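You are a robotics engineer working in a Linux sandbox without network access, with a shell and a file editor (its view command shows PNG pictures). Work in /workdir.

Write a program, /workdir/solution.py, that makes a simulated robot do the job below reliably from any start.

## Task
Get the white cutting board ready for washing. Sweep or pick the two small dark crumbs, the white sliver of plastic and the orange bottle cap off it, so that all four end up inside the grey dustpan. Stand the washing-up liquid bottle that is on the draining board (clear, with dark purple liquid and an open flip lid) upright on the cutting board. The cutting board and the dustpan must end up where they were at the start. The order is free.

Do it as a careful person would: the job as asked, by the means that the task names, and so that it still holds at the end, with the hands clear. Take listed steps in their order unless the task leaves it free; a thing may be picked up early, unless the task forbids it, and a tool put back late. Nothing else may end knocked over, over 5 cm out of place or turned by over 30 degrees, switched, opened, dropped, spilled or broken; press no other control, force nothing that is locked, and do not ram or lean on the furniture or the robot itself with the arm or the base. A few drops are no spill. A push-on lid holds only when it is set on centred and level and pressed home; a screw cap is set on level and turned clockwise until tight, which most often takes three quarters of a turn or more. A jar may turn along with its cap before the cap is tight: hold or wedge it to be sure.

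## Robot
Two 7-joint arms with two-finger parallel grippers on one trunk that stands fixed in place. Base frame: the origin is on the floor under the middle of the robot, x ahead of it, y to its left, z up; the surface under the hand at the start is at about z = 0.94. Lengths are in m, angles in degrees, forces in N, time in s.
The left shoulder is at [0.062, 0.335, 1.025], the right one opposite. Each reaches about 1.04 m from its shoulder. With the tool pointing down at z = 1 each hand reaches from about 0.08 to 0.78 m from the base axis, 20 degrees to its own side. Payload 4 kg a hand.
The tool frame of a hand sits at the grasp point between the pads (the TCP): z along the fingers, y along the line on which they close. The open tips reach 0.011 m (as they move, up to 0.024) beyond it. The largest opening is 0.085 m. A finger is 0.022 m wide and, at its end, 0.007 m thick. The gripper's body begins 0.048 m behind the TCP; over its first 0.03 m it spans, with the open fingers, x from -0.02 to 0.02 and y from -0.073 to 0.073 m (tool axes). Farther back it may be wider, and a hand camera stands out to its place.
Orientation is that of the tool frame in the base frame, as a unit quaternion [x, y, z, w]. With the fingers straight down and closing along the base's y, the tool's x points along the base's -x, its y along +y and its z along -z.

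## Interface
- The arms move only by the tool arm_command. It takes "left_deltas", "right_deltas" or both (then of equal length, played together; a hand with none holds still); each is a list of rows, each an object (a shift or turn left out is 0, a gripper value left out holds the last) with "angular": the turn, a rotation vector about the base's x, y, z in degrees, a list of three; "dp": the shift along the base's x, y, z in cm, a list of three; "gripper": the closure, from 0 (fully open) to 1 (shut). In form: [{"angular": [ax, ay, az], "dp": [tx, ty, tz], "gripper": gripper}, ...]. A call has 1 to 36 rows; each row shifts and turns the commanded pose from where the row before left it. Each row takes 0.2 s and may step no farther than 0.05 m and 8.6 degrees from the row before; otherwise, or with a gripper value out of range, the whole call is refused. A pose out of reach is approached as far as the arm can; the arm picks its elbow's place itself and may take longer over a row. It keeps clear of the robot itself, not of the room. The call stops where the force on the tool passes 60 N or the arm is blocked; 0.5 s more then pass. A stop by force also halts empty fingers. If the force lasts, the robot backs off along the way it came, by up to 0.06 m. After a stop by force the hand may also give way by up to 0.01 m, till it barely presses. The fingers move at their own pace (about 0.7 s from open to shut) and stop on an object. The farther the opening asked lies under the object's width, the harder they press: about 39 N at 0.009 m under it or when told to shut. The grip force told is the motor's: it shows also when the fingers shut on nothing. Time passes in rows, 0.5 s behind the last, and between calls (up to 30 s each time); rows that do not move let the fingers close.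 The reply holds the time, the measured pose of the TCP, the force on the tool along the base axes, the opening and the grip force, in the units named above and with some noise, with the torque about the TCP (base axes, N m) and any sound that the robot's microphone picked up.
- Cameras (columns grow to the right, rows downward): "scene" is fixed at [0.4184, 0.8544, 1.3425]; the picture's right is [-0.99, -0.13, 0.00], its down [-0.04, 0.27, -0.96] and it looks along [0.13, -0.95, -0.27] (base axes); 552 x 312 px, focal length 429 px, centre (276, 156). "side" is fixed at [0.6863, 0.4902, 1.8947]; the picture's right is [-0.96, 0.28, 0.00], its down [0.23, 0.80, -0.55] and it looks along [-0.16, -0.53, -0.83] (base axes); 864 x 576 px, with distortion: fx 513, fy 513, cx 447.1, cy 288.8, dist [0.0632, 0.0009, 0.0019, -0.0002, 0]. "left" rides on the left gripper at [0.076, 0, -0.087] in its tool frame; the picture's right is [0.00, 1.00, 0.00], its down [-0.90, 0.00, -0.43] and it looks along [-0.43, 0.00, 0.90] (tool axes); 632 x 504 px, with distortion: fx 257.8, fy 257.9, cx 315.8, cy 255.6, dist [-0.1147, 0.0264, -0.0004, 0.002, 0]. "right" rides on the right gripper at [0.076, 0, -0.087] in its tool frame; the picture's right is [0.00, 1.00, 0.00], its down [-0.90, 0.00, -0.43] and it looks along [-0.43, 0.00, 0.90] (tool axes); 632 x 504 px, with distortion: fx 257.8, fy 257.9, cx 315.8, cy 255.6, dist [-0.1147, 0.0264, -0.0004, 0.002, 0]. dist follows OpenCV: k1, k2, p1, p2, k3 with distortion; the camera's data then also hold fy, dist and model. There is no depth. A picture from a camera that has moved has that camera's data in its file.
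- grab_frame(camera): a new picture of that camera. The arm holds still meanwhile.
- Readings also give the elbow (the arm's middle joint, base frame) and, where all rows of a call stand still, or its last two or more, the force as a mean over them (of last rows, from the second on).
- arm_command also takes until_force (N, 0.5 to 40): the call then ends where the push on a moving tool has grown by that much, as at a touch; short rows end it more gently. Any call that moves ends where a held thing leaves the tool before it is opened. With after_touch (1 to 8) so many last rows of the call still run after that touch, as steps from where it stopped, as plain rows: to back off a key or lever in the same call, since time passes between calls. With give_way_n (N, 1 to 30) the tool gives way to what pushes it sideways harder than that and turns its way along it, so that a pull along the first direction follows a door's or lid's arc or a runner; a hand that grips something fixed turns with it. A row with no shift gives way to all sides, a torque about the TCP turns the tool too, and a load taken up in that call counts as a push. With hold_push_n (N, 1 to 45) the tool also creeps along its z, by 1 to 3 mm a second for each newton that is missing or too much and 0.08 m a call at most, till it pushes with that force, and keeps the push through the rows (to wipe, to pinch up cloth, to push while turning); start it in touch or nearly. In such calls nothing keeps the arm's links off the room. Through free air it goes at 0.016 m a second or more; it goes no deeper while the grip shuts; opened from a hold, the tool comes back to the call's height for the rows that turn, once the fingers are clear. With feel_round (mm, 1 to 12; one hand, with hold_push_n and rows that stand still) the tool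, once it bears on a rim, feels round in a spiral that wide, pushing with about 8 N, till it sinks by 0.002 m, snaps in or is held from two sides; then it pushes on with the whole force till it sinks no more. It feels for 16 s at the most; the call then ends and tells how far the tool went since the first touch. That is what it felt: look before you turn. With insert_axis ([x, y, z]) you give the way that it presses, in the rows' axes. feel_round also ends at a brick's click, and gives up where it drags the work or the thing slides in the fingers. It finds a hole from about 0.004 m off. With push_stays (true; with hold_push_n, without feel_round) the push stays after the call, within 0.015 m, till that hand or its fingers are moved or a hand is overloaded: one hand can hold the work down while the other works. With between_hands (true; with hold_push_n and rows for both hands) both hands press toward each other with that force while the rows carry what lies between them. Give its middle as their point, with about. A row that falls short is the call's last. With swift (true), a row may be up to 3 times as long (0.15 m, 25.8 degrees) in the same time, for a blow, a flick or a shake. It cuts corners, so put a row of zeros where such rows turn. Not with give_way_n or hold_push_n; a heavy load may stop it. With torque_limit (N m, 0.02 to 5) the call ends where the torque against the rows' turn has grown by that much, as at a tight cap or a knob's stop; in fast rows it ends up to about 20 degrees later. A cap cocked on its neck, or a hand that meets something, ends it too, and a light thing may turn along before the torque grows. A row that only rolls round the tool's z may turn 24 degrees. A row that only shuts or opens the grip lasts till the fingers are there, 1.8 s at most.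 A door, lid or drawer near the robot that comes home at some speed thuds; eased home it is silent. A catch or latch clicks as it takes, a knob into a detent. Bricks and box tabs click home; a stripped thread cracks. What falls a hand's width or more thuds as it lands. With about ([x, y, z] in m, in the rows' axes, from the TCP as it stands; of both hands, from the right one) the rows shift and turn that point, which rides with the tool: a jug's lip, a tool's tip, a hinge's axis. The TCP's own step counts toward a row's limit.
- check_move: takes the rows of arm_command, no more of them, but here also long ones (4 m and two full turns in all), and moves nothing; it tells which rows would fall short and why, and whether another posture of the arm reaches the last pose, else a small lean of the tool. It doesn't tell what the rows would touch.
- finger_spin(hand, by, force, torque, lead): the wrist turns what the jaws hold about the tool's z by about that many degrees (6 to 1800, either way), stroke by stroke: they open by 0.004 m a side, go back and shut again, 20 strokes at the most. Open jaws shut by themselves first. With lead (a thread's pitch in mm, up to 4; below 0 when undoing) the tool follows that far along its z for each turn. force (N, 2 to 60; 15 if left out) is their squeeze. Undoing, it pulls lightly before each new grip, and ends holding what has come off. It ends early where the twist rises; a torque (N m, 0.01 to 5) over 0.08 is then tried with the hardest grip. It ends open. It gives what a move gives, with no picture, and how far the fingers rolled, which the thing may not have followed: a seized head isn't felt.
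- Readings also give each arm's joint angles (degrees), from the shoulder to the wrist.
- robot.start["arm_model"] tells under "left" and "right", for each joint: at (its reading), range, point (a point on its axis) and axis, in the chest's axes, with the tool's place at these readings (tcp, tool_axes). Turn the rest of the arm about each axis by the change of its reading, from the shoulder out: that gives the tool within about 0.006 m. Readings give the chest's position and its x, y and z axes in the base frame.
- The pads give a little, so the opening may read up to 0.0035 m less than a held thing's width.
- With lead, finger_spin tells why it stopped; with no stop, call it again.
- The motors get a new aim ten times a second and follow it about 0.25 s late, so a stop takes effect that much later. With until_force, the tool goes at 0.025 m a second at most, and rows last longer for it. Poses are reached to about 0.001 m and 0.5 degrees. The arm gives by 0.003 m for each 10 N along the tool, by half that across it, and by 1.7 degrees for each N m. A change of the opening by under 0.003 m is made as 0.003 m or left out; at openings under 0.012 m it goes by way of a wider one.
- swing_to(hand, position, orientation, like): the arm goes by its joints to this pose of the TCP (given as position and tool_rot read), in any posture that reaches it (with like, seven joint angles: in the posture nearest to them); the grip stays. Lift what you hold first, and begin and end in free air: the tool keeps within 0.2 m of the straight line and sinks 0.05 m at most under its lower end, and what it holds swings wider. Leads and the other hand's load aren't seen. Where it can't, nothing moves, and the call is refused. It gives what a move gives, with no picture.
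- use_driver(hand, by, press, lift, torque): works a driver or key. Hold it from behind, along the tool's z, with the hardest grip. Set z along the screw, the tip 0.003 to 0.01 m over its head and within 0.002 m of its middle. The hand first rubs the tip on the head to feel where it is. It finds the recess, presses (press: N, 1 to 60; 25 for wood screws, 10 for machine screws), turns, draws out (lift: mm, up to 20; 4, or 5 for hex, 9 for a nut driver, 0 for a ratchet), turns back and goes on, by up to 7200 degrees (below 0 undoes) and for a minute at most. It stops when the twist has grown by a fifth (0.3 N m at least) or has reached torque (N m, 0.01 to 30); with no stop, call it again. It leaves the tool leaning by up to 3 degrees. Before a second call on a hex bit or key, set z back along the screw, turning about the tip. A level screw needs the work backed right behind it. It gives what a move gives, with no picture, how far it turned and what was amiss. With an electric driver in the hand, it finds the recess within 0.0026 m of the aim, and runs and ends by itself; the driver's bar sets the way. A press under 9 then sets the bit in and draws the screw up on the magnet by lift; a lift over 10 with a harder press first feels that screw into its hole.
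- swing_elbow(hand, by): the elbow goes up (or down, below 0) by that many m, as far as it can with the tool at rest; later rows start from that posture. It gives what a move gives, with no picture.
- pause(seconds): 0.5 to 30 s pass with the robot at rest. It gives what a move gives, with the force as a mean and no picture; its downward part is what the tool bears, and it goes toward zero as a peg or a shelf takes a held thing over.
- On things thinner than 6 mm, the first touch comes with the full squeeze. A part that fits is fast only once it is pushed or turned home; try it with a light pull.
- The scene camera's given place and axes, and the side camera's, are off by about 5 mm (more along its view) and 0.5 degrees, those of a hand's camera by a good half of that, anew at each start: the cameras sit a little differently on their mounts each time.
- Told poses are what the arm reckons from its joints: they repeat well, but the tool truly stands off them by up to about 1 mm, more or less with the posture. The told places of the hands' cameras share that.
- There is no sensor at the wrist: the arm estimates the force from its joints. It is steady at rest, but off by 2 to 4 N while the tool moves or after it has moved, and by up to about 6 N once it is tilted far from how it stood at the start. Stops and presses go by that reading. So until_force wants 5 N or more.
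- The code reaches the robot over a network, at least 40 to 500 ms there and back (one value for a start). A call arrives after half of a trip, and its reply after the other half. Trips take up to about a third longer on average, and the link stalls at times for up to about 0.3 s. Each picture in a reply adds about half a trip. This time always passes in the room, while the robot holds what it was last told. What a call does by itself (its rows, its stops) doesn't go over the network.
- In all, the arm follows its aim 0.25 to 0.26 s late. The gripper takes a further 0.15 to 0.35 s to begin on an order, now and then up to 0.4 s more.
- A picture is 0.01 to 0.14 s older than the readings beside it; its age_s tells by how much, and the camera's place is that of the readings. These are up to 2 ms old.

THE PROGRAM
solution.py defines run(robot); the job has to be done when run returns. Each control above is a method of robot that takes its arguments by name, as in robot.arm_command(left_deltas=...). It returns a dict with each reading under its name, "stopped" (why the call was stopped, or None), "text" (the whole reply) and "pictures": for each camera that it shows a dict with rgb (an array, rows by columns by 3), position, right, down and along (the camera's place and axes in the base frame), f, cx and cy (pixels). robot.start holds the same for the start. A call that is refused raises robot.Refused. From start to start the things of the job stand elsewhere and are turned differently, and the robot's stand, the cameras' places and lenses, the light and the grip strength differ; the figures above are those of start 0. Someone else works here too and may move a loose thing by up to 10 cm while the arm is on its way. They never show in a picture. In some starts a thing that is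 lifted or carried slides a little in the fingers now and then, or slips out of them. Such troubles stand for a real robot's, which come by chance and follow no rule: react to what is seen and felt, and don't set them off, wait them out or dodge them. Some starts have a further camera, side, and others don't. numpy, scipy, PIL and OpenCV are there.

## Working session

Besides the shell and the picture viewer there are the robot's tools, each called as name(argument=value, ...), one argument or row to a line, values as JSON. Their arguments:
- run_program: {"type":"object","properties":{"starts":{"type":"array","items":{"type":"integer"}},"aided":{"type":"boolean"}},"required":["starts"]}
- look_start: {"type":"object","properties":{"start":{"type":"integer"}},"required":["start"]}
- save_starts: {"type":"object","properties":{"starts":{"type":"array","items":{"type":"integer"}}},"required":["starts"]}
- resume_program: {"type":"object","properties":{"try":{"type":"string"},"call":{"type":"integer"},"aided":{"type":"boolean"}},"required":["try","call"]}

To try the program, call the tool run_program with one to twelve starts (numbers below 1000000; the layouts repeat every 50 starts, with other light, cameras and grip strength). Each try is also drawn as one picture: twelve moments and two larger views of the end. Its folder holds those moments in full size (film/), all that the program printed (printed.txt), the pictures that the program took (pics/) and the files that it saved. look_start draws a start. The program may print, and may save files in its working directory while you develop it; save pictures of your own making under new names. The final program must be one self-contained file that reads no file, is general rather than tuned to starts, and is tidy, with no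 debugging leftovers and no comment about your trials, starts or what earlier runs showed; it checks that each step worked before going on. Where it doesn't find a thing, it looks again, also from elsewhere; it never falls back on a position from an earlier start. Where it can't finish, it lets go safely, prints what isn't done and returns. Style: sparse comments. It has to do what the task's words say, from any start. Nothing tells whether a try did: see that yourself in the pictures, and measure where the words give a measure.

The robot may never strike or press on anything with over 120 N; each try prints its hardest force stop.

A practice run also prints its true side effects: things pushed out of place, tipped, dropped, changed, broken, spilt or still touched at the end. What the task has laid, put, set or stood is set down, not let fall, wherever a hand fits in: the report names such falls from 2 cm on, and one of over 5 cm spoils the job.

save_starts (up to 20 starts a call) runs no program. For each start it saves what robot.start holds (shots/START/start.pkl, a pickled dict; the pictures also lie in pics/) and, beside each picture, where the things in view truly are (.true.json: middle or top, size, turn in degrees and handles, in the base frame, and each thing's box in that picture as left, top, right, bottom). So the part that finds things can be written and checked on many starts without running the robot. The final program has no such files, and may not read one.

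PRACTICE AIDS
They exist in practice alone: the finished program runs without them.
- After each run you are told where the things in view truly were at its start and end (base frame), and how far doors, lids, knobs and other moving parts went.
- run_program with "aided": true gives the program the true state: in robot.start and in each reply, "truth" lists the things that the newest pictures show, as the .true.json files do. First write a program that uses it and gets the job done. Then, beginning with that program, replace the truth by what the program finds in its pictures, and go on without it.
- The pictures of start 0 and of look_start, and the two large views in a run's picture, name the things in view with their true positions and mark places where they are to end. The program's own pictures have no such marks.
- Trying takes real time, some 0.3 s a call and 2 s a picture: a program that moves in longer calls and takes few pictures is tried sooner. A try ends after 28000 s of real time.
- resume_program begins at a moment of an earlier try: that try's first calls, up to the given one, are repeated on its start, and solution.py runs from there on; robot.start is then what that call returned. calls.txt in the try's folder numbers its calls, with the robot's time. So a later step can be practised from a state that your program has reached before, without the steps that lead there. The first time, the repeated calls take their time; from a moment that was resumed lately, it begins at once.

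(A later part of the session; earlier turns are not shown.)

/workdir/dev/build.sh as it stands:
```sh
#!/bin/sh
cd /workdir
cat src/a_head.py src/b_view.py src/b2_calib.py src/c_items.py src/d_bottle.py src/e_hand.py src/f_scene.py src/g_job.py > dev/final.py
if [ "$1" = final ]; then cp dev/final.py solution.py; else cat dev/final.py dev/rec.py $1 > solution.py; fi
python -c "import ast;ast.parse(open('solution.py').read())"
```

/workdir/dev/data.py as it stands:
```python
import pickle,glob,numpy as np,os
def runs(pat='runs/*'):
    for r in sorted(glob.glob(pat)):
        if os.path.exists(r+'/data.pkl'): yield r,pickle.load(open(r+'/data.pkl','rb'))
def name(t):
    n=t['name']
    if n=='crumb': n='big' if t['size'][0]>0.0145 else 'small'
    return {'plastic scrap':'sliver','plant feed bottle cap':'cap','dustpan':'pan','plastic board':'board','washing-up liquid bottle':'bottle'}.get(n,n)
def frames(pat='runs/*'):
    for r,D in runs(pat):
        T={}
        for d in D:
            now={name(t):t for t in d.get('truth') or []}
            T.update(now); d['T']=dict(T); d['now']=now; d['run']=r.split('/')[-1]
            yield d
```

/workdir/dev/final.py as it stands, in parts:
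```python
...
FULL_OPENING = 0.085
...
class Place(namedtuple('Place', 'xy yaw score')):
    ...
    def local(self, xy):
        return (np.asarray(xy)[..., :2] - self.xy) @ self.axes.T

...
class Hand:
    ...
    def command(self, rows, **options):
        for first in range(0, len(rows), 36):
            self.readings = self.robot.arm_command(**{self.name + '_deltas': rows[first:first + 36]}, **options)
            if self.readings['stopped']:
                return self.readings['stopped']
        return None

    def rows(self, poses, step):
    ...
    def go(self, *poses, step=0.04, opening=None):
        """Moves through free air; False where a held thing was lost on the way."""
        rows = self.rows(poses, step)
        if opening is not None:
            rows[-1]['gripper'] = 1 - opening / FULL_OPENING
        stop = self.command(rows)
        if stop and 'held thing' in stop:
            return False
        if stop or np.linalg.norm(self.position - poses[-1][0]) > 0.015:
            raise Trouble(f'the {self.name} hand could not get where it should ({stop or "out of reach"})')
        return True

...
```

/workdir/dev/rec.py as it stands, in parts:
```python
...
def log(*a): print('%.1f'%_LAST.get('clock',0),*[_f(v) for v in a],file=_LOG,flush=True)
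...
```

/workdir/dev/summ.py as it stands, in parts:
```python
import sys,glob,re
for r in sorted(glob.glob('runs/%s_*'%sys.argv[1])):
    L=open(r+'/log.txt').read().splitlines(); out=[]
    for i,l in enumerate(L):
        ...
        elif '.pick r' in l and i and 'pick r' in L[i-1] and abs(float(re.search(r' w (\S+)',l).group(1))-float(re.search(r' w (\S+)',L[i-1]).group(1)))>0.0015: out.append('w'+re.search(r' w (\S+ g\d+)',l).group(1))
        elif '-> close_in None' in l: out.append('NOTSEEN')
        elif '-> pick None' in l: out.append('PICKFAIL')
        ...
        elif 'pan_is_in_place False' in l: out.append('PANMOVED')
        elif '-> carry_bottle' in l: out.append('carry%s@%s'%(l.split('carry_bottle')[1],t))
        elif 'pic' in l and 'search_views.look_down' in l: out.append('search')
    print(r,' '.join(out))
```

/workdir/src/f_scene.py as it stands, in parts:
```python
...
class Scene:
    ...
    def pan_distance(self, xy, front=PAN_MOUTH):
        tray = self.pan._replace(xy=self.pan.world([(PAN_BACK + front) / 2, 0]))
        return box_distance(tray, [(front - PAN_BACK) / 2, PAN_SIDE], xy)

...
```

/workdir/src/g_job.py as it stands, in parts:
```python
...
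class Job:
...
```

run_program(
  starts=[100,101,102,103,104,106,108,109,110,112,115,116],
  aided=true,
)

```text
start 100: the program ran to its end; ended at 204 s after 145 calls; force stops 0; side effects: none; picture: runs/013_start100/film.png
truly, at the start (base frame, m): crumb middle [0.432, 0.09, 0.954], turned -90.0 degrees; dustpan middle [0.544, -0.342, 0.972], turned -38.0 degrees; crumb middle [0.411, 0.03, 0.954], turned -90.0 degrees; plastic scrap middle [0.419, -0.05, 0.955], turned -90.0 degrees; plant feed bottle cap middle [0.51, 0.06, 0.963], turned -90.0 degrees; washing-up liquid bottle middle [0.76, 0.306, 1.041], turned -161.0 degrees; plastic board middle [0.45, 0.03, 0.945], turned -90.0 degrees; sponge middle [0.66, 0.03, 0.956]; washing-up liquid bottle cap middle [0.76, 0.306, 1.143], turned -161.0 degrees; washing-up liquid bottle flip lid middle [0.751, 0.333, 1.146], turned to 176.0 degrees (shut 0.0, open 185.0)
truly, at the end (base frame, m): crumb middle [0.583, -0.372, 0.947], turned -91.0 degrees; dustpan middle [0.544, -0.342, 0.972], turned -38.0 degrees; crumb middle [0.55, -0.347, 0.946], turned -102.0 degrees; plastic scrap middle [0.537, -0.402, 0.948], turned -91.0 degrees; plant feed bottle cap middle [0.597, -0.322, 0.956], turned -91.0 degrees; washing-up liquid bottle middle [0.452, 0.048, 1.052], turned 124.0 degrees; plastic board middle [0.45, 0.03, 0.945], turned -90.0 degrees; washing-up liquid bottle flip lid middle [0.476, 0.064, 1.157], turned to 176.2 degrees (shut 0.0, open 185.0); washing-up liquid bottle cap middle [0.452, 0.048, 1.154], turned 124.0 degrees; sponge middle [0.66, 0.03, 0.956]; kitchen light switch middle [0.835, 0.041, 1.281], turned to 5.0 degrees (shut -5.0, open 5.0); tap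 lever middle [0.699, 0.514, 1.25], turned to -0.0 degrees (shut 0.0, open 26.0)
truly, parts that move: washing-up liquid bottle flip lid turns from 0 (shut) to 185 (open) degrees: 176 at the start, 176 to 176.2 on the way, 176.2 at the end; tap lever turns from 0 (shut) to 26 (open) degrees: -0 at the start, -0 to -0 on the way, -0 at the end; tap spout turns from -75 (shut) to 75 (open) degrees: -27.8 at the start, -27.8 to -27.8 on the way, -27.8 at the end; kitchen light switch turns from -5 (shut) to 5 (open) degrees: 5 at the start, 5 to 5 on the way, 5 at the end; tap temperature swivel turns from -45 (shut) to 45 (open) degrees: 0 at the start, 0 to 0 on the way, 0 at the end
t 204.0 pics 47

start 101: the program ran to its end; ended at 223 s after 135 calls; force stops 0; side effects: none; picture: runs/013_start101/film.png
truly, at the start (base frame, m): crumb middle [0.533, 0.14, 0.954], turned -90.0 degrees; dustpan middle [0.552, -0.321, 0.972], turned 3.0 degrees; crumb middle [0.511, 0.08, 0.954], turned -90.0 degrees; plastic scrap middle [0.52, 0.0, 0.955], turned -90.0 degrees; plant feed bottle cap middle [0.61, 0.11, 0.963], turned -90.0 degrees; washing-up liquid bottle middle [0.716, 0.248, 1.041], turned 64.0 degrees; plastic board middle [0.55, 0.08, 0.945], turned -90.0 degrees; washing-up liquid bottle cap middle [0.716, 0.248, 1.143], turned 64.0 degrees; washing-up liquid bottle flip lid middle [0.742, 0.235, 1.146], turned to 176.0 degrees (shut 0.0, open 185.0)
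truly, at the end (base frame, m): crumb middle [0.603, -0.321, 0.947], turned -89.0 degrees; dustpan middle [0.552, -0.321, 0.972], turned 3.0 degrees; crumb middle [0.561, -0.324, 0.946], turned -90.0 degrees; plastic scrap middle [0.586, -0.372, 0.948], turned -91.0 degrees; plant feed bottle cap middle [0.58, -0.272, 0.956], turned -94.0 degrees; washing-up liquid bottle middle [0.554, 0.098, 1.052], turned 32.0 degrees; plastic board middle [0.55, 0.08, 0.945], turned -90.0 degrees; washing-up liquid bottle cap middle [0.554, 0.098, 1.154], turned 32.0 degrees; washing-up liquid bottle flip lid middle [0.569, 0.074, 1.157], turned to 176.2 degrees (shut 0.0, open 185.0); sponge middle [0.76, 0.08, 0.956]
truly, parts that move: washing-up liquid bottle flip lid turns from 0 (shut) to 185 (open) degrees: 176 at the start, 176 to 176.2 on the way, 176.2 at the end; kitchen light switch turns from -5 (shut) to 5 (open) degrees: 5 at the start, 5 to 5 on the way, 5 at the end; tap lever turns from 0 (shut) to 26 (open) degrees: -0 at the start, -0 to -0 on the way, -0 at the end; tap temperature swivel turns from -45 (shut) to 45 (open) degrees: 0 at the start, 0 to 0 on the way, 0 at the end; tap spout turns from -75 (shut) to 75 (open) degrees: -27.8 at the start, -27.8 to -27.8 on the way, -27.8 at the end
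t 222.9 pics 42

start 102: the program ran to its end; ended at 201 s after 132 calls; force stops 0; side effects: none; picture: runs/013_start102/film.png
truly, at the start (base frame, m): crumb middle [0.482, 0.09, 0.954], turned -90.0 degrees; dustpan middle [0.643, -0.394, 0.972], turned 22.0 degrees; crumb middle [0.461, 0.03, 0.954], turned -90.0 degrees; plastic scrap middle [0.469, -0.05, 0.955], turned -90.0 degrees; plant feed bottle cap middle [0.56, 0.06, 0.963], turned -90.0 degrees; washing-up liquid bottle middle [0.688, 0.196, 1.041], turned 5.0 degrees; plastic board middle [0.5, 0.03, 0.945], turned -90.0 degrees; washing-up liquid bottle cap middle [0.688, 0.196, 1.143], turned 5.0 degrees; washing-up liquid bottle flip lid middle [0.691, 0.167, 1.146], turned to 176.0 degrees (shut 0.0, open 185.0)
truly, at the end (base frame, m): crumb middle [0.681, -0.38, 0.947], turned -90.0 degrees; dustpan middle [0.643, -0.394, 0.972], turned 22.0 degrees; crumb middle [0.716, -0.389, 0.947], turned -115.0 degrees; plastic scrap middle [0.69, -0.432, 0.948], turned -90.0 degrees; plant feed bottle cap middle [0.652, -0.337, 0.956], turned -91.0 degrees; washing-up liquid bottle middle [0.502, 0.046, 1.052], turned -29.0 degrees; plastic board middle [0.5, 0.03, 0.945], turned -90.0 degrees; washing-up liquid bottle cap middle [0.502, 0.046, 1.154], turned -29.0 degrees; washing-up liquid bottle flip lid middle [0.488, 0.021, 1.157], turned to 176.1 degrees (shut 0.0, open 185.0); sponge middle [0.71, 0.03, 0.956]; kitchen light switch middle [0.885, 0.041, 1.281], turned to 5.0 degrees (shut -5.0, open 5.0); tap lever middle [0.749, 0.514, 1.25], turned to -0.0 degrees (shut 0.0, open 26.0)
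truly, parts that move: washing-up liquid bottle flip lid turns from 0 (shut) to 185 (open) degrees: 176 at the start, 176 to 176.1 on the way, 176.1 at the end; kitchen light switch turns from -5 (shut) to 5 (open) degrees: 5 at the start, 5 to 5 on the way, 5 at the end; tap lever turns from 0 (shut) to 26 (open) degrees: -0 at the start, -0 to -0 on the way, -0 at the end; tap temperature swivel turns from -45 (shut) to 45 (open) degrees: 0 at the start, 0 to 0 on the way, 0 at the end; tap spout turns from -75 (shut) to 75 (open) degrees: -27.8 at the start, -27.8 to -27.8 on the way, -27.8 at the end
t 201.3 pics 41

start 103: the program ran to its end; ended at 239 s after 135 calls; force stops 0; side effects: none; picture: runs/013_start103/film.png
truly, at the start (base frame, m): crumb middle [0.432, 0.09, 0.954], turned -90.0 degrees; dustpan middle [0.639, -0.343, 0.972], turned -101.0 degrees; crumb middle [0.411, 0.03, 0.954], turned -90.0 degrees; plastic scrap middle [0.419, -0.05, 0.955], turned -90.0 degrees; plant feed bottle cap middle [0.51, 0.06, 0.963], turned -90.0 degrees; washing-up liquid bottle middle [0.641, 0.294, 1.041], turned -77.0 degrees; plastic board middle [0.45, 0.03, 0.945], turned -90.0 degrees; washing-up liquid bottle flip lid middle [0.613, 0.287, 1.146], turned to 176.0 degrees (shut 0.0, open 185.0); washing-up liquid bottle cap middle [0.641, 0.294, 1.143], turned -77.0 degrees; sponge middle [0.66, 0.03, 0.956]
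truly, at the end (base frame, m): crumb middle [0.633, -0.381, 0.947], turned -89.0 degrees; dustpan middle [0.639, -0.343, 0.972], turned -101.0 degrees; plastic scrap middle [0.585, -0.363, 0.948], turned -90.0 degrees; plant feed bottle cap middle [0.684, -0.381, 0.956], turned -91.0 degrees; washing-up liquid bottle middle [0.452, 0.049, 1.052], turned -104.0 degrees; plastic board middle [0.45, 0.03, 0.945], turned -90.0 degrees; washing-up liquid bottle flip lid middle [0.424, 0.056, 1.157], turned to 176.2 degrees (shut 0.0, open 185.0); washing-up liquid bottle cap middle [0.452, 0.049, 1.154], turned -104.0 degrees; sponge middle [0.66, 0.03, 0.956]; kitchen light switch middle [0.835, 0.041, 1.281], turned to 5.0 degrees (shut -5.0, open 5.0); tap lever middle [0.699, 0.514, 1.25], turned to -0.0 degrees (shut 0.0, open 26.0)
truly, parts that move: washing-up liquid bottle flip lid turns from 0 (shut) to 185 (open) degrees: 176 at the start, 176 to 176.2 on the way, 176.2 at the end; tap lever turns from 0 (shut) to 26 (open) degrees: -0 at the start, -0 to -0 on the way, -0 at the end; tap spout turns from -75 (shut) to 75 (open) degrees: -27.8 at the start, -27.8 to -27.8 on the way, -27.8 at the end; kitchen light switch turns from -5 (shut) to 5 (open) degrees: 5 at the start, 5 to 5 on the way, 5 at the end; tap temperature swivel turns from -45 (shut) to 45 (open) degrees: 0 at the start, 0 to 0 on the way, 0 at the end
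t 239.3 pics 42

start 104: the program ran to its end; ended at 251 s after 142 calls; force stops 0; side effects: none; picture: runs/013_start104/film.png
truly, at the start (base frame, m): crumb middle [0.432, 0.09, 0.954], turned -90.0 degrees; dustpan middle [0.63, -0.372, 0.972], turned 121.0 degrees; crumb middle [0.411, 0.03, 0.954], turned -90.0 degrees; plastic scrap middle [0.419, -0.05, 0.955], turned -90.0 degrees; plant feed bottle cap middle [0.51, 0.06, 0.963], turned -90.0 degrees; washing-up liquid bottle middle [0.753, 0.243, 1.041], turned 118.0 degrees; plastic board middle [0.45, 0.03, 0.945], turned -90.0 degrees; sponge middle [0.66, 0.03, 0.956]; washing-up liquid bottle cap middle [0.753, 0.243, 1.143], turned 118.0 degrees; washing-up liquid bottle flip lid middle [0.778, 0.257, 1.146], turned to 176.0 degrees (shut 0.0, open 185.0)
truly, at the end (base frame, m): crumb middle [0.606, -0.331, 0.947], turned -89.0 degrees; dustpan middle [0.63, -0.372, 0.972], turned 121.0 degrees; crumb middle [0.625, -0.365, 0.946], turned -102.0 degrees; plastic scrap middle [0.66, -0.324, 0.948], turned -91.0 degrees; plant feed bottle cap middle [0.574, -0.375, 0.956], turned -91.0 degrees; washing-up liquid bottle middle [0.455, 0.046, 1.052], turned 77.0 degrees; plastic board middle [0.451, 0.03, 0.945], turned -90.0 degrees; washing-up liquid bottle cap middle [0.455, 0.046, 1.154], turned 77.0 degrees; washing-up liquid bottle flip lid middle [0.483, 0.039, 1.157], turned to 176.3 degrees (shut 0.0, open 185.0); sponge middle [0.66, 0.03, 0.956]; kitchen light switch middle [0.835, 0.041, 1.281], turned to 5.0 degrees (shut -5.0, open 5.0); tap lever middle [0.699, 0.514, 1.25], turned to -0.0 degrees (shut 0.0, open 26.0)
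truly, parts that move: washing-up liquid bottle flip lid turns from 0 (shut) to 185 (open) degrees: 176 at the start, 176 to 176.3 on the way, 176.3 at the end; tap lever turns from 0 (shut) to 26 (open) degrees: -0 at the start, -0 to -0 on the way, -0 at the end; tap spout turns from -75 (shut) to 75 (open) degrees: -27.8 at the start, -27.8 to -27.8 on the way, -27.8 at the end; kitchen light switch turns from -5 (shut) to 5 (open) degrees: 5 at the start, 5 to 5 on the way, 5 at the end; tap temperature swivel turns from -45 (shut) to 45 (open) degrees: 0 at the start, 0 to 0 on the way, 0 at the end
t 251.1 pics 46

start 106: the program ran to its end; ended at 189 s after 134 calls; force stops 0; side effects: none; picture: runs/013_start106/film.png
truly, at the start (base frame, m): crumb middle [0.482, 0.04, 0.954], turned -90.0 degrees; dustpan middle [0.533, -0.369, 0.972], turned 83.0 degrees; crumb middle [0.461, -0.02, 0.954], turned -90.0 degrees; plastic scrap middle [0.469, -0.1, 0.955], turned -90.0 degrees; plant feed bottle cap middle [0.56, 0.01, 0.963], turned -90.0 degrees; washing-up liquid bottle middle [0.63, 0.199, 1.041], turned -32.0 degrees; plastic board middle [0.5, -0.02, 0.945], turned -90.0 degrees; washing-up liquid bottle flip lid middle [0.615, 0.175, 1.146], turned to 176.0 degrees (shut 0.0, open 185.0); washing-up liquid bottle cap middle [0.63, 0.199, 1.143], turned -32.0 degrees; sponge middle [0.71, -0.02, 0.956]
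truly, at the end (base frame, m): crumb middle [0.541, -0.319, 0.947], turned -89.0 degrees; dustpan middle [0.533, -0.369, 0.972], turned 83.0 degrees; crumb middle [0.536, -0.36, 0.946], turned -97.0 degrees; plastic scrap middle [0.588, -0.347, 0.948], turned -89.0 degrees; plant feed bottle cap middle [0.488, -0.334, 0.956], turned -90.0 degrees; washing-up liquid bottle middle [0.502, -0.002, 1.052], turned -59.0 degrees; plastic board middle [0.5, -0.02, 0.945], turned -90.0 degrees; washing-up liquid bottle cap middle [0.502, -0.002, 1.154], turned -59.0 degrees; washing-up liquid bottle flip lid middle [0.478, -0.017, 1.157], turned to 176.1 degrees (shut 0.0, open 185.0); sponge middle [0.71, -0.02, 0.956]; kitchen light switch middle [0.885, -0.009, 1.281], turned to 5.0 degrees (shut -5.0, open 5.0)
truly, parts that move: washing-up liquid bottle flip lid turns from 0 (shut) to 185 (open) degrees: 176 at the start, 176 to 176.1 on the way, 176.1 at the end; kitchen light switch turns from -5 (shut) to 5 (open) degrees: 5 at the start, 5 to 5 on the way, 5 at the end; tap lever turns from 0 (shut) to 26 (open) degrees: -0 at the start, -0 to -0 on the way, -0 at the end; tap spout turns from -75 (shut) to 75 (open) degrees: -27.8 at the start, -27.8 to -27.8 on the way, -27.8 at the end; tap temperature swivel turns from -45 (shut) to 45 (open) degrees: 0 at the start, 0 to 0 on the way, 0 at the end
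t 188.6 pics 42

start 108: the program ran to its end; ended at 202 s after 135 calls; force stops 0; side effects: none; picture: runs/013_start108/film.png
truly, at the start (base frame, m): crumb middle [0.482, 0.04, 0.954], turned -90.0 degrees; dustpan middle [0.647, -0.438, 0.972], turned 85.0 degrees; crumb middle [0.461, -0.02, 0.954], turned -90.0 degrees; plastic scrap middle [0.469, -0.1, 0.955], turned -90.0 degrees; plant feed bottle cap middle [0.56, 0.01, 0.963], turned -90.0 degrees; washing-up liquid bottle middle [0.581, 0.275, 1.041], turned -52.0 degrees; plastic board middle [0.5, -0.02, 0.945], turned -90.0 degrees; washing-up liquid bottle flip lid middle [0.559, 0.257, 1.146], turned to 176.0 degrees (shut 0.0, open 185.0); washing-up liquid bottle cap middle [0.581, 0.275, 1.143], turned -52.0 degrees
truly, at the end (base frame, m): crumb middle [0.652, -0.398, 0.947], turned -89.0 degrees; dustpan middle [0.647, -0.438, 0.972], turned 85.0 degrees; plastic scrap middle [0.702, -0.414, 0.948], turned -91.0 degrees; plant feed bottle cap middle [0.6, -0.404, 0.956], turned -90.0 degrees; washing-up liquid bottle middle [0.503, 0.004, 1.052], turned -40.0 degrees; plastic board middle [0.501, -0.02, 0.945], turned -90.0 degrees; washing-up liquid bottle flip lid middle [0.484, -0.017, 1.157], turned to 176.2 degrees (shut 0.0, open 185.0); washing-up liquid bottle cap middle [0.503, 0.004, 1.154], turned -40.0 degrees; sponge middle [0.71, -0.02, 0.956]; kitchen light switch middle [0.885, -0.009, 1.281], turned to 5.0 degrees (shut -5.0, open 5.0)
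truly, parts that move: washing-up liquid bottle flip lid turns from 0 (shut) to 185 (open) degrees: 176 at the start, 176 to 176.2 on the way, 176.2 at the end; kitchen light switch turns from -5 (shut) to 5 (open) degrees: 5 at the start, 5 to 5 on the way, 5 at the end; tap lever turns from 0 (shut) to 26 (open) degrees: -0 at the start, -0 to -0 on the way, -0 at the end; tap temperature swivel turns from -45 (shut) to 45 (open) degrees: 0 at the start, 0 to 0 on the way, 0 at the end; tap spout turns from -75 (shut) to 75 (open) degrees: -27.8 at the start, -27.8 to -27.8 on the way, -27.8 at the end
t 201.9 pics 42

start 109: the program ran to its end; ended at 200 s after 140 calls; force stops 0; side effects: none; picture: runs/013_start109/film.png
truly, at the start (base frame, m): crumb middle [0.432, 0.09, 0.954], turned -90.0 degrees; dustpan middle [0.564, -0.364, 0.972], turned 74.0 degrees; crumb middle [0.411, 0.03, 0.954], turned -90.0 degrees; plastic scrap middle [0.419, -0.05, 0.955], turned -90.0 degrees; plant feed bottle cap middle [0.51, 0.06, 0.963], turned -90.0 degrees; washing-up liquid bottle middle [0.737, 0.148, 1.041], turned -161.0 degrees; plastic board middle [0.45, 0.03, 0.945], turned -90.0 degrees; washing-up liquid bottle flip lid middle [0.728, 0.175, 1.146], turned to 176.0 degrees (shut 0.0, open 185.0); washing-up liquid bottle cap middle [0.737, 0.148, 1.143], turned -161.0 degrees; sponge middle [0.66, 0.03, 0.956]
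truly, at the end (base frame, m): crumb middle [0.577, -0.327, 0.947], turned -90.0 degrees; dustpan middle [0.565, -0.364, 0.972], turned 74.0 degrees; crumb middle [0.565, -0.293, 0.947], turned -92.0 degrees; plastic scrap middle [0.624, -0.351, 0.948], turned -91.0 degrees; plant feed bottle cap middle [0.524, -0.324, 0.956], turned -91.0 degrees; washing-up liquid bottle middle [0.449, 0.046, 1.052], turned 152.0 degrees; plastic board middle [0.45, 0.03, 0.945], turned -90.0 degrees; washing-up liquid bottle flip lid middle [0.463, 0.072, 1.157], turned to 176.2 degrees (shut 0.0, open 185.0); washing-up liquid bottle cap middle [0.449, 0.046, 1.154], turned 152.0 degrees; sponge middle [0.66, 0.03, 0.956]; kitchen light switch middle [0.835, 0.041, 1.281], turned to 5.0 degrees (shut -5.0, open 5.0); tap lever middle [0.699, 0.514, 1.25], turned to -0.0 degrees (shut 0.0, open 26.0)
truly, parts that move: washing-up liquid bottle flip lid turns from 0 (shut) to 185 (open) degrees: 176 at the start, 176 to 176.2 on the way, 176.2 at the end; tap lever turns from 0 (shut) to 26 (open) degrees: -0 at the start, -0 to -0 on the way, -0 at the end; tap spout turns from -75 (shut) to 75 (open) degrees: -27.8 at the start, -27.8 to -27.8 on the way, -27.8 at the end; kitchen light switch turns from -5 (shut) to 5 (open) degrees: 5 at the start, 5 to 5 on the way, 5 at the end; tap temperature swivel turns from -45 (shut) to 45 (open) degrees: 0 at the start, 0 to 0 on the way, 0 at the end
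t 199.6 pics 45

start 110: the program ran to its end; ended at 209 s after 136 calls; force stops 0; side effects: none; picture: runs/013_start110/film.png
truly, at the start (base frame, m): crumb middle [0.482, 0.09, 0.954], turned -90.0 degrees; dustpan middle [0.681, -0.38, 0.972], turned 102.0 degrees; crumb middle [0.461, 0.03, 0.954], turned -90.0 degrees; plastic scrap middle [0.469, -0.05, 0.955], turned -90.0 degrees; plant feed bottle cap middle [0.56, 0.06, 0.963], turned -90.0 degrees; washing-up liquid bottle middle [0.65, 0.293, 1.041], turned -172.0 degrees; plastic board middle [0.5, 0.03, 0.945], turned -90.0 degrees; washing-up liquid bottle cap middle [0.65, 0.293, 1.143], turned -172.0 degrees; washing-up liquid bottle flip lid middle [0.646, 0.321, 1.146], turned to 176.0 degrees (shut 0.0, open 185.0); sponge middle [0.71, 0.03, 0.956]
truly, at the end (base frame, m): crumb middle [0.674, -0.328, 0.947], turned -89.0 degrees; dustpan middle [0.681, -0.38, 0.972], turned 102.0 degrees; plastic scrap middle [0.724, -0.341, 0.948], turned -91.0 degrees; plant feed bottle cap middle [0.624, -0.36, 0.956], turned -91.0 degrees; washing-up liquid bottle middle [0.497, 0.047, 1.052], turned 129.0 degrees; plastic board middle [0.5, 0.03, 0.945], turned -90.0 degrees; washing-up liquid bottle flip lid middle [0.519, 0.065, 1.157], turned to 176.2 degrees (shut 0.0, open 185.0); washing-up liquid bottle cap middle [0.497, 0.047, 1.154], turned 129.0 degrees; sponge middle [0.71, 0.03, 0.956]; kitchen light switch middle [0.885, 0.041, 1.281], turned to 5.0 degrees (shut -5.0, open 5.0)
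truly, parts that move: washing-up liquid bottle flip lid turns from 0 (shut) to 185 (open) degrees: 176 at the start, 176 to 176.2 on the way, 176.2 at the end; kitchen light switch turns from -5 (shut) to 5 (open) degrees: 5 at the start, 5 to 5 on the way, 5 at the end; tap lever turns from 0 (shut) to 26 (open) degrees: -0 at the start, -0 to -0 on the way, -0 at the end; tap temperature swivel turns from -45 (shut) to 45 (open) degrees: 0 at the start, 0 to 0 on the way, 0 at the end; tap spout turns from -75 (shut) to 75 (open) degrees: -27.8 at the start, -27.8 to -27.8 on the way, -27.8 at the end
t 208.7 pics 43

start 112: the program ran to its end; ended at 192 s after 134 calls; force stops 0; side effects: none; picture: runs/013_start112/film.png
truly, at the start (base frame, m): crumb middle [0.482, 0.09, 0.954], turned -90.0 degrees; dustpan middle [0.731, -0.371, 0.972], turned 160.0 degrees; crumb middle [0.461, 0.03, 0.954], turned -90.0 degrees; plastic scrap middle [0.469, -0.05, 0.955], turned -90.0 degrees; plant feed bottle cap middle [0.56, 0.06, 0.963], turned -90.0 degrees; washing-up liquid bottle middle [0.601, 0.244, 1.041], turned -16.0 degrees; plastic board middle [0.5, 0.03, 0.945], turned -90.0 degrees; washing-up liquid bottle flip lid middle [0.593, 0.216, 1.146], turned to 176.0 degrees (shut 0.0, open 185.0); washing-up liquid bottle cap middle [0.601, 0.244, 1.143], turned -16.0 degrees; sponge middle [0.71, 0.03, 0.956]
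truly, at the end (base frame, m): crumb middle [0.698, -0.359, 0.947], turned -89.0 degrees; dustpan middle [0.731, -0.371, 0.972], turned 160.0 degrees; plastic scrap middle [0.726, -0.312, 0.948], turned -91.0 degrees; plant feed bottle cap middle [0.688, -0.409, 0.956], turned -91.0 degrees; washing-up liquid bottle middle [0.507, 0.05, 1.052], turned -1.0 degrees; plastic board middle [0.5, 0.03, 0.945], turned -90.0 degrees; washing-up liquid bottle flip lid middle [0.506, 0.022, 1.157], turned to 176.1 degrees (shut 0.0, open 185.0); washing-up liquid bottle cap middle [0.507, 0.05, 1.154], turned -1.0 degrees; sponge middle [0.71, 0.03, 0.956]; kitchen light switch middle [0.885, 0.041, 1.281], turned to 5.0 degrees (shut -5.0, open 5.0)
truly, parts that move: washing-up liquid bottle flip lid turns from 0 (shut) to 185 (open) degrees: 176 at the start, 176 to 176.1 on the way, 176.1 at the end; kitchen light switch turns from -5 (shut) to 5 (open) degrees: 5 at the start, 5 to 5 on the way, 5 at the end; tap spout turns from -75 (shut) to 75 (open) degrees: -27.8 at the start, -27.8 to -27.8 on the way, -27.8 at the end; tap lever turns from 0 (shut) to 26 (open) degrees: -0 at the start, -0 to -0 on the way, -0 at the end; tap temperature swivel turns from -45 (shut) to 45 (open) degrees: 0 at the start, 0 to 0 on the way, 0 at the end
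t 191.8 pics 42

start 115: the program ran to its end; ended at 222 s after 138 calls; force stops 0; side effects: none; picture: runs/013_start115/film.png
truly, at the start (base frame, m): crumb middle [0.482, 0.04, 0.954], turned -90.0 degrees; dustpan middle [0.62, -0.39, 0.972], turned -13.0 degrees; crumb middle [0.461, -0.02, 0.954], turned -90.0 degrees; plastic scrap middle [0.469, -0.1, 0.955], turned -90.0 degrees; plant feed bottle cap middle [0.56, 0.01, 0.963], turned -90.0 degrees; washing-up liquid bottle middle [0.664, 0.248, 1.041], turned 71.0 degrees; plastic board middle [0.5, -0.02, 0.945], turned -90.0 degrees; washing-up liquid bottle cap middle [0.664, 0.248, 1.143], turned 71.0 degrees; washing-up liquid bottle flip lid middle [0.691, 0.238, 1.146], turned to 176.0 degrees (shut 0.0, open 185.0); sponge middle [0.71, -0.02, 0.956]
truly, at the end (base frame, m): crumb middle [0.658, -0.397, 0.947], turned -89.0 degrees; dustpan middle [0.62, -0.39, 0.972], turned -13.0 degrees; plastic scrap middle [0.636, -0.448, 0.948], turned -90.0 degrees; plant feed bottle cap middle [0.658, -0.348, 0.956], turned -90.0 degrees; washing-up liquid bottle middle [0.5, -0.004, 1.052], turned 36.0 degrees; plastic board middle [0.501, -0.02, 0.945], turned -90.0 degrees; washing-up liquid bottle cap middle [0.5, -0.004, 1.154], turned 36.0 degrees; washing-up liquid bottle flip lid middle [0.517, -0.027, 1.157], turned to 176.2 degrees (shut 0.0, open 185.0); sponge middle [0.71, -0.02, 0.956]; kitchen light switch middle [0.885, -0.009, 1.281], turned to 5.0 degrees (shut -5.0, open 5.0); tap lever middle [0.749, 0.464, 1.25], turned to -0.0 degrees (shut 0.0, open 26.0)
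truly, parts that move: washing-up liquid bottle flip lid turns from 0 (shut) to 185 (open) degrees: 176 at the start, 176 to 176.2 on the way, 176.2 at the end; kitchen light switch turns from -5 (shut) to 5 (open) degrees: 5 at the start, 5 to 5 on the way, 5 at the end; tap lever turns from 0 (shut) to 26 (open) degrees: -0 at the start, -0 to -0 on the way, -0 at the end; tap spout turns from -75 (shut) to 75 (open) degrees: -27.8 at the start, -27.8 to -27.8 on the way, -27.8 at the end; tap temperature swivel turns from -45 (shut) to 45 (open) degrees: 0 at the start, 0 to 0 on the way, 0 at the end
t 221.5 pics 44

start 116: the program ran to its end; ended at 244 s after 137 calls; force stops 0; side effects: none; picture: runs/013_start116/film.png
truly, at the start (base frame, m): crumb middle [0.482, 0.09, 0.954], turned -90.0 degrees; dustpan middle [0.518, -0.344, 0.972], turned 49.0 degrees; crumb middle [0.461, 0.03, 0.954], turned -90.0 degrees; plastic scrap middle [0.469, -0.05, 0.955], turned -90.0 degrees; plant feed bottle cap middle [0.56, 0.06, 0.963], turned -90.0 degrees; washing-up liquid bottle middle [0.69, 0.252, 1.041], turned -160.0 degrees; plastic board middle [0.5, 0.03, 0.945], turned -90.0 degrees; washing-up liquid bottle flip lid middle [0.68, 0.279, 1.146], turned to 176.0 degrees (shut 0.0, open 185.0); washing-up liquid bottle cap middle [0.69, 0.252, 1.143], turned -160.0 degrees
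truly, at the end (base frame, m): crumb middle [0.543, -0.313, 0.947], turned -89.0 degrees; dustpan middle [0.518, -0.344, 0.972], turned 49.0 degrees; crumb middle [0.549, -0.278, 0.947], turned -89.0 degrees; plastic scrap middle [0.576, -0.356, 0.948], turned -93.0 degrees; plant feed bottle cap middle [0.498, -0.289, 0.956], turned -95.0 degrees; washing-up liquid bottle middle [0.505, 0.048, 1.052], turned 164.0 degrees; plastic board middle [0.503, 0.031, 0.945], turned -89.0 degrees; washing-up liquid bottle flip lid middle [0.513, 0.076, 1.157], turned to 176.2 degrees (shut 0.0, open 185.0); washing-up liquid bottle cap middle [0.505, 0.048, 1.154], turned 164.0 degrees; sponge middle [0.71, 0.03, 0.956]; kitchen light switch middle [0.885, 0.041, 1.281], turned to 5.0 degrees (shut -5.0, open 5.0); tap lever middle [0.749, 0.514, 1.25], turned to -0.0 degrees (shut 0.0, open 26.0)
truly, parts that move: washing-up liquid bottle flip lid turns from 0 (shut) to 185 (open) degrees: 176 at the start, 176 to 176.2 on the way, 176.2 at the end; kitchen light switch turns from -5 (shut) to 5 (open) degrees: 5 at the start, 5 to 5 on the way, 5 at the end; tap lever turns from 0 (shut) to 26 (open) degrees: -0 at the start, -0 to -0 on the way, -0 at the end; tap temperature swivel turns from -45 (shut) to 45 (open) degrees: 0 at the start, 0 to 0 on the way, 0 at the end; tap spout turns from -75 (shut) to 75 (open) degrees: -27.8 at the start, -27.8 to -27.8 on the way, -27.8 at the end
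t 243.8 pics 43
```

```bash
cd /workdir && cat > dev/check.py <<'E'
import sys,re; sys.path.insert(0,'dev')
from data import *
def loc(t,p):
    a=np.radians(t['yaw']); d=np.array(p['centre'][:2])-t['centre'][:2]; return np.round(1000*np.array([d[0]*np.cos(a)+d[1]*np.sin(a),-d[0]*np.sin(a)+d[1]*np.cos(a)])).astype(int).tolist()
for r in sorted(glob.glob('runs/%s_*'%sys.argv[1])):
    first={}; ev=[]
    for d in frames(r):
        for n,t in d['T'].items(): first.setdefault(n,t)
    T=d['T']; L=open(r+'/log.txt').read()
    g=[]; lines=L.splitlines()
    for i,l in enumerate(lines):
        if '-> pick ' in l:
            m=re.search(r' g(\d+)',lines[i-1]); g.append(m.group(1) if m and 'None' not in l else 'x')
    sh=lambda n:'%d/%d'%(1000*np.linalg.norm(np.subtract(T[n]['centre'],first[n]['centre'])),T[n]['yaw']-first[n]['yaw'])
    ok=all(-40<loc(T['pan'],T[n])[0]<115 and abs(loc(T['pan'],T[n])[1])<120 for n in('cap','sliver','big','small')) and max(map(abs,loc(T['board'],T['bottle'])))<70 and T['bottle']['tilt']<3
    print(r[9:],'OK ' if ok else 'BAD '+str({n:loc(T['pan'],T[n]) for n in('cap','sliver','big','small')}),'board',sh('board'),'pan',sh('pan'),'g',','.join(g),'lost',L.count('held thing'),'notseen',L.count('close_in None'),'search',L.count('search_views.look_down'),'carry',re.findall(r'carry_bottle (\S+)',''.join(l+' ' for l in lines if '-> carry' in l)),*re.findall(r'(!! .*|REFUSED.*)',L),*[l for l in open(r+'/printed.txt').read().splitlines() if not l.startswith('t ')])
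E
python dev/check.py 013; grep "truth board" runs/013_start116/log.txt; awk '$1>215' runs/013_start116/log.txt | grep -v "pic\|->" | cut -c1-110 | sed 's/ J .*\] STOP.*/ STOP/; s/ J .*//' | tail -32
```

```text
start100 OK  board 0/0 pan 0/0 g 26,25,15,16 lost 1 notseen 0 search 0 carry ['0']
start101 OK  board 0/0 pan 0/0 g 32,33,16,19 lost 0 notseen 0 search 0 carry ['0']
start102 OK  board 0/0 pan 0/0 g 19,22,13,19 lost 0 notseen 0 search 0 carry ['0']
start103 OK  board 0/0 pan 0/0 g 25,34,17,23 lost 0 notseen 0 search 0 carry ['0']
start104 OK  board 1/0 pan 0/0 g 21,22,11,12 lost 0 notseen 0 search 0 carry ['0']
start106 OK  board 0/0 pan 0/0 g 20,26,16,19 lost 0 notseen 0 search 0 carry ['0']
start108 OK  board 1/0 pan 0/0 g 25,26,13,15 lost 0 notseen 0 search 0 carry ['0']
start109 OK  board 0/0 pan 1/0 g 20,20,12,18 lost 0 notseen 0 search 0 carry ['0']
start110 OK  board 0/0 pan 0/0 g 25,27,13,16 lost 0 notseen 0 search 0 carry ['0']
start112 OK  board 0/0 pan 0/0 g 16,19,10,16 lost 0 notseen 0 search 0 carry ['0']
start115 OK  board 1/0 pan 0/0 g 26,26,13,18 lost 0 notseen 0 search 0 carry ['0']
start116 OK  board 3/1 pan 0/0 g 21,21,13,20 lost 0 notseen 0 search 0 carry ['0']
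74.2    truth board [0.5030 0.0310 0.9450] -89.000 0
215.7 #111 stand_bottle.carry_bottle l [0.6202 0.2031 1.0756] w 0.059 g30 F [2.0, 2.1, 1.5]
215.7    truth bottle [0.6220 0.2020 1.0670] -172.000 0
217.4 #113 stand_bottle.carry_bottle l [0.6141 0.1957 1.0758] w 0.059 g30 F [1.5, 0.7, 1.1]
217.4    truth bottle [0.6150 0.1940 1.0680] -174.000 0
219.1 #115 stand_bottle.carry_bottle l [0.6079 0.1865 1.0760] w 0.059 g30 F [1.2, 0.8, 1.4]
219.1    truth bottle [0.6090 0.1850 1.0670] -174.000 0
220.7 #117 stand_bottle.carry_bottle l [0.6025 0.1806 1.0759] w 0.059 g30 F [0.8, 0.4, 1.9]
220.7    truth bottle [0.6040 0.1790 1.0670] -176.000 0
222.3 #119 stand_bottle.carry_bottle l [0.5951 0.1712 1.0762] w 0.059 g29 F [-0.8, 0.8, 0.6]
222.3    truth bottle [0.5960 0.1700 1.0680] -177.000 0
223.9 #121 stand_bottle.carry_bottle l [0.5909 0.1644 1.0756] w 0.059 g30 F [1.0, 0.3, -0.1]
223.9    truth bottle [0.5920 0.1630 1.0670] -179.000 0
225.6 #123 stand_bottle.carry_bottle l [0.5832 0.1556 1.0767] w 0.059 g30 F [2.6, 0.6, -0.5]
225.6    truth bottle [0.5840 0.1540 1.0680] -180.000 0
227.6 #125 stand_bottle.carry_bottle l [0.5629 0.1284 1.0760] w 0.059 g30 F [1.0, -0.6, 2.0]
227.6    truth bottle [0.5640 0.1270 1.0680] 176.000 0
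229.7 #127 stand_bottle.carry_bottle l [0.5430 0.1015 1.0758] w 0.059 g30 F [0.9, 0.1, 1.3]
229.7    truth bottle [0.5440 0.1000 1.0670] 172.000 0
231.7 #129 stand_bottle.carry_bottle l [0.5215 0.0737 1.0761] w 0.059 g30 F [0.8, -1.2, 0.7]
231.7    truth bottle [0.5230 0.0720 1.0680] 168.000 0
233.7 #131 stand_bottle.carry_bottle l [0.5038 0.0501 1.0764] w 0.059 g30 F [0.8, 0.7, 0.0]
233.7    truth bottle [0.5040 0.0480 1.0680] 164.000 0
237.3 #133 stand_bottle.set_bottle_down l [0.5043 0.0500 1.0609] w 0.059 g30 F [-0.1, -0.3, 2.3]
238.8 #134 set_bottle_down.back_off l [0.5043 0.0500 1.0609] w 0.085 g0 F [-0.6, -0.4, 2.6]
241.0 #135 set_bottle_down.back_off l [0.4689 0.1642 1.0611] w 0.085 g0 F [2.3, 0.8, 2.5]
241.0    truth bottle [0.5050 0.0480 1.0520] 164.000 0
243.8 #137 stand_bottle l [0.4693 0.1643 1.2606] w 0.085 g0 F [-0.1, -2.0, 2.6]
```

```bash
cd /workdir && awk '$1>44 && $1<76' runs/013_start116/log.txt | grep -v "pic" | cut -c1-150 | sed 's/ J .*\] STOP.*/ STOP/; s/ J .*//' | tail -22; grep -B3 -A3 "held thing" runs/013_start100/log.txt | cut -c1-200| sed 's/ J .*\] STOP/ STOP/; s/ J .*//'; python - <<'E'
import sys; sys.path.insert(0,'dev')
from data import *
p=None
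for d in frames('runs/013_start116'):
    b=d['now'].get('board')
    if b and (b['centre'],b['yaw'])!=p: p=(b['centre'],b['yaw']); print(d['n'],d['tag'],p)
E
```

```text
45.7 #24 clear_board.stow r [0.4997 -0.2897 0.9703] w 0.055 g0 F [0.2, 1.0, -0.6]
45.7   -> stow None
47.3 #25 clear_board.release_litter r [0.4992 -0.2891 1.0488] w 0.055 g0 F [0.2, -0.1, -0.3]
49.5 #26 look_down.hop r [0.5939 -0.3068 1.1098] w 0.085 g0 F [-0.1, 0.8, -0.7]
49.5    truth cap [0.4980 -0.2890 0.9560] -95.000 0
49.5   -> find_outline ([0.5175 -0.3445],49.000,0.726)
49.5   -> litter_in ((cap,[0.4987 -0.2906],None,0.042,1.000))
53.3 #28 look_down.hop r [0.5371 0.0290 1.1100] w 0.085 g0 F [-0.2, 0.5, -0.4]
53.3   -> find_outline ([0.5000 0.0300],270.000,0.681)
53.3   -> litter_in ((crumb,[0.4820 0.0895],70.177,0.016,0.684),(crumb,[0.4617 0.0293],91.157,0.012,0.564),(sliver,[0.4700 -0.0480],180,0.020,0.152))
53.3   -> next_litter (sliver,[0.4700 -0.0480],180,0.020,0.152)
53.3   -> plan_grip ([0.4700 -0.0480],-89.876,0.358)
58.2 #30 close_in.hop r [0.4697 -0.0483 1.0245] w 0.040 g0 F [1.2, 0.8, 0.3]
58.2   -> litter_in ((sliver,[0.4685 -0.0495],180,0.020,0.168))
58.2   -> close_in (sliver,[0.4685 -0.0495],180,0.020,0.168)
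58.2   -> plan_grip ([0.4685 -0.0495],-89.918,0.355)
74.2 #36 clear_board.stow r [0.5749 -0.3546 0.9828] w 0.019 g21 F [0.1, 0.5, -0.8]
74.2    truth small [0.4640 0.0310 0.9540] -89.000 2
74.2    truth sliver [0.5760 -0.3550 0.9630] -93.000 1
74.2    truth board [0.5030 0.0310 0.9450] -89.000 0
74.2   -> pan_is_in_place True
75.8 #38 clear_board.stow r [0.5749 -0.3546 0.9795] w 0.019 g20 F [-0.1, -0.6, -0.6]
168.7    truth bottle [0.7600 0.3060 1.0410] -161.000 0
168.7   -> find_bottle ([0.7597 0.3075],199.440,0.727)
170.7 #97 stand_bottle.grip_bottle l [0.7589 0.3074 1.0505] w 0.085 g0 F [-0.4, 0.5, 0.5]
172.2 #98 stand_bottle.grip_bottle l [0.7589 0.3081 1.0497] w 0.048 g1 F [0.3, 1.0, 0.9] STOP stopped in row 1 (left hand): the held thing 
173.9 #99 stand_bottle.grip_bottle l [0.7587 0.3084 1.0496] w 0.046 g26 F [-0.1, 1.5, 0.4]
173.9 #100 pic25 stand_bottle.carry_bottle
173.9    truth bottle [0.7590 0.3080 1.0420] -178.000 0
3 prepare.survey_left ([0.5, 0.03, 0.945], -90.0)
37 stow.pan_is_in_place ([0.503, 0.031, 0.945], -89.0)
```

```bash
cd /workdir && for s in 116 104 110; do grep "#3[2-5] " runs/013_start$s/log.txt | cut -c1-150 | sed 's/ J .*\] STOP.*/ STOP/; s/ J .*//'; done;  grep "#98 " runs/013_start100/log.txt | tail -c 100; grep -h "grip_bottle l" runs/013_start1{00,01,02,03}/log.txt | sed 's/ J .*\] STOP.*/ STOP/; s/ J .*//' | cut -d' ' -f5-11 | grep -v "w 0.085" | paste - -
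```

```text
60.2 #32 clear_board.pick r [0.4685 -0.0496 1.0031] w 0.040 g0 F [0.0, -0.1, 1.2]
65.0 #33 clear_board.pick r [0.4681 -0.0491 0.9731] w 0.040 g0 F [-0.3, -0.7, 0.8] STOP
67.2 #34 clear_board.pick r [0.4682 -0.0488 0.9753] w 0.019 g21 F [-1.1, -0.3, 3.7]
68.5 #35 clear_board.pick r [0.4681 -0.0495 0.9931] w 0.019 g21 F [0.7, 0.1, 0.0]
61.7 #32 clear_board.pick r [0.4196 -0.0498 1.0028] w 0.041 g0 F [0.1, -0.7, 1.2]
66.2 #33 clear_board.pick r [0.4197 -0.0493 0.9732] w 0.041 g0 F [0.2, -1.1, 1.9] STOP
68.4 #34 clear_board.pick r [0.4194 -0.0493 0.9751] w 0.020 g22 F [-1.2, 0.5, 3.4]
69.7 #35 clear_board.pick r [0.4193 -0.0501 0.9934] w 0.020 g22 F [0.3, -1.3, -1.6]
52.2 #32 clear_board.pick r [0.4692 -0.0487 1.0028] w 0.041 g0 F [1.7, 0.9, 2.7]
56.5 #33 clear_board.pick r [0.4687 -0.0487 0.9735] w 0.041 g0 F [1.3, 0.9, 3.8] STOP
57.9 #34 clear_board.pick r [0.4685 -0.0482 0.9752] w 0.019 g27 F [0.0, 0.7, 4.9]
59.0 #35 clear_board.pick r [0.4692 -0.0480 0.9929] w 0.019 g27 F [0.9, 0.7, 1.4]
[0.3, 1.0, 0.9] J [-8, 36, 7, 110, 45, -56, -27] STOP stopped in row 1 (left hand): the held thing 
[0.7589 0.3081 1.0497] w 0.048 g1 F	[0.7587 0.3084 1.0496] w 0.046 g26 F
[0.7152 0.2483 1.0498] w 0.065 g9 F	[0.7149 0.2485 1.0499] w 0.064 g32 F
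[0.6864 0.1967 1.0505] w 0.057 g19 F	[0.6863 0.1968 1.0506] w 0.056 g30 F
[0.6393 0.2939 1.0505] w 0.050 g3 F	[0.6390 0.2939 1.0506] w 0.045 g41 F
```

```bash
cd /workdir && cat > dev/drop2.py <<'E'

# ======== dev: let things go on the way ========
_stow=Job.stow; _go=Hand.go; _done=[]; _S={}
def _drop_stow(self,item,height):
    rng=np.random.default_rng(int(abs(item.xy[0])*1e7)%100000)
    who=item.kind if item.kind!='crumb' else ('big' if item.width>0.0148 else 'small')
    if who not in _done and len(_done)<4: _done.append(who); _S.update(job=self,rng=rng,who=who)
    try: return _stow(self,item,height)
    finally: _S.clear()
def _drop_go(self,*poses,step=0.04,opening=None):
    if not _S or len(poses)<8: return _go(self,*poses,step=step,opening=opening)
    sc=_S['job'].scene; rng=_S['rng']; who=_S['who']; _S.clear()
    d=np.array([sc.pan_distance(p[:2]) for p,_ in poses]); idx=np.nonzero((d>-0.035)&(d<0.025))[0]
    k=int(rng.choice(idx)) if rng.random()<0.7 and len(idx) else int(rng.integers(2,len(poses)-2))
    k=max(k-1,0); rows=self.rows(poses[:k+3],step); rows[-3]['gripper']=max(0,1-(self.opening+0.015)/FULL_OPENING)
    self.command(rows); log('!! DROP',who,np.round(sc.pan.local(poses[k+1][0][:2]),3)); return False
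Job.stow=_drop_stow; Hand.go=_drop_go
E
dev/build.sh dev/drop2.py
```

```text
(no output)
```

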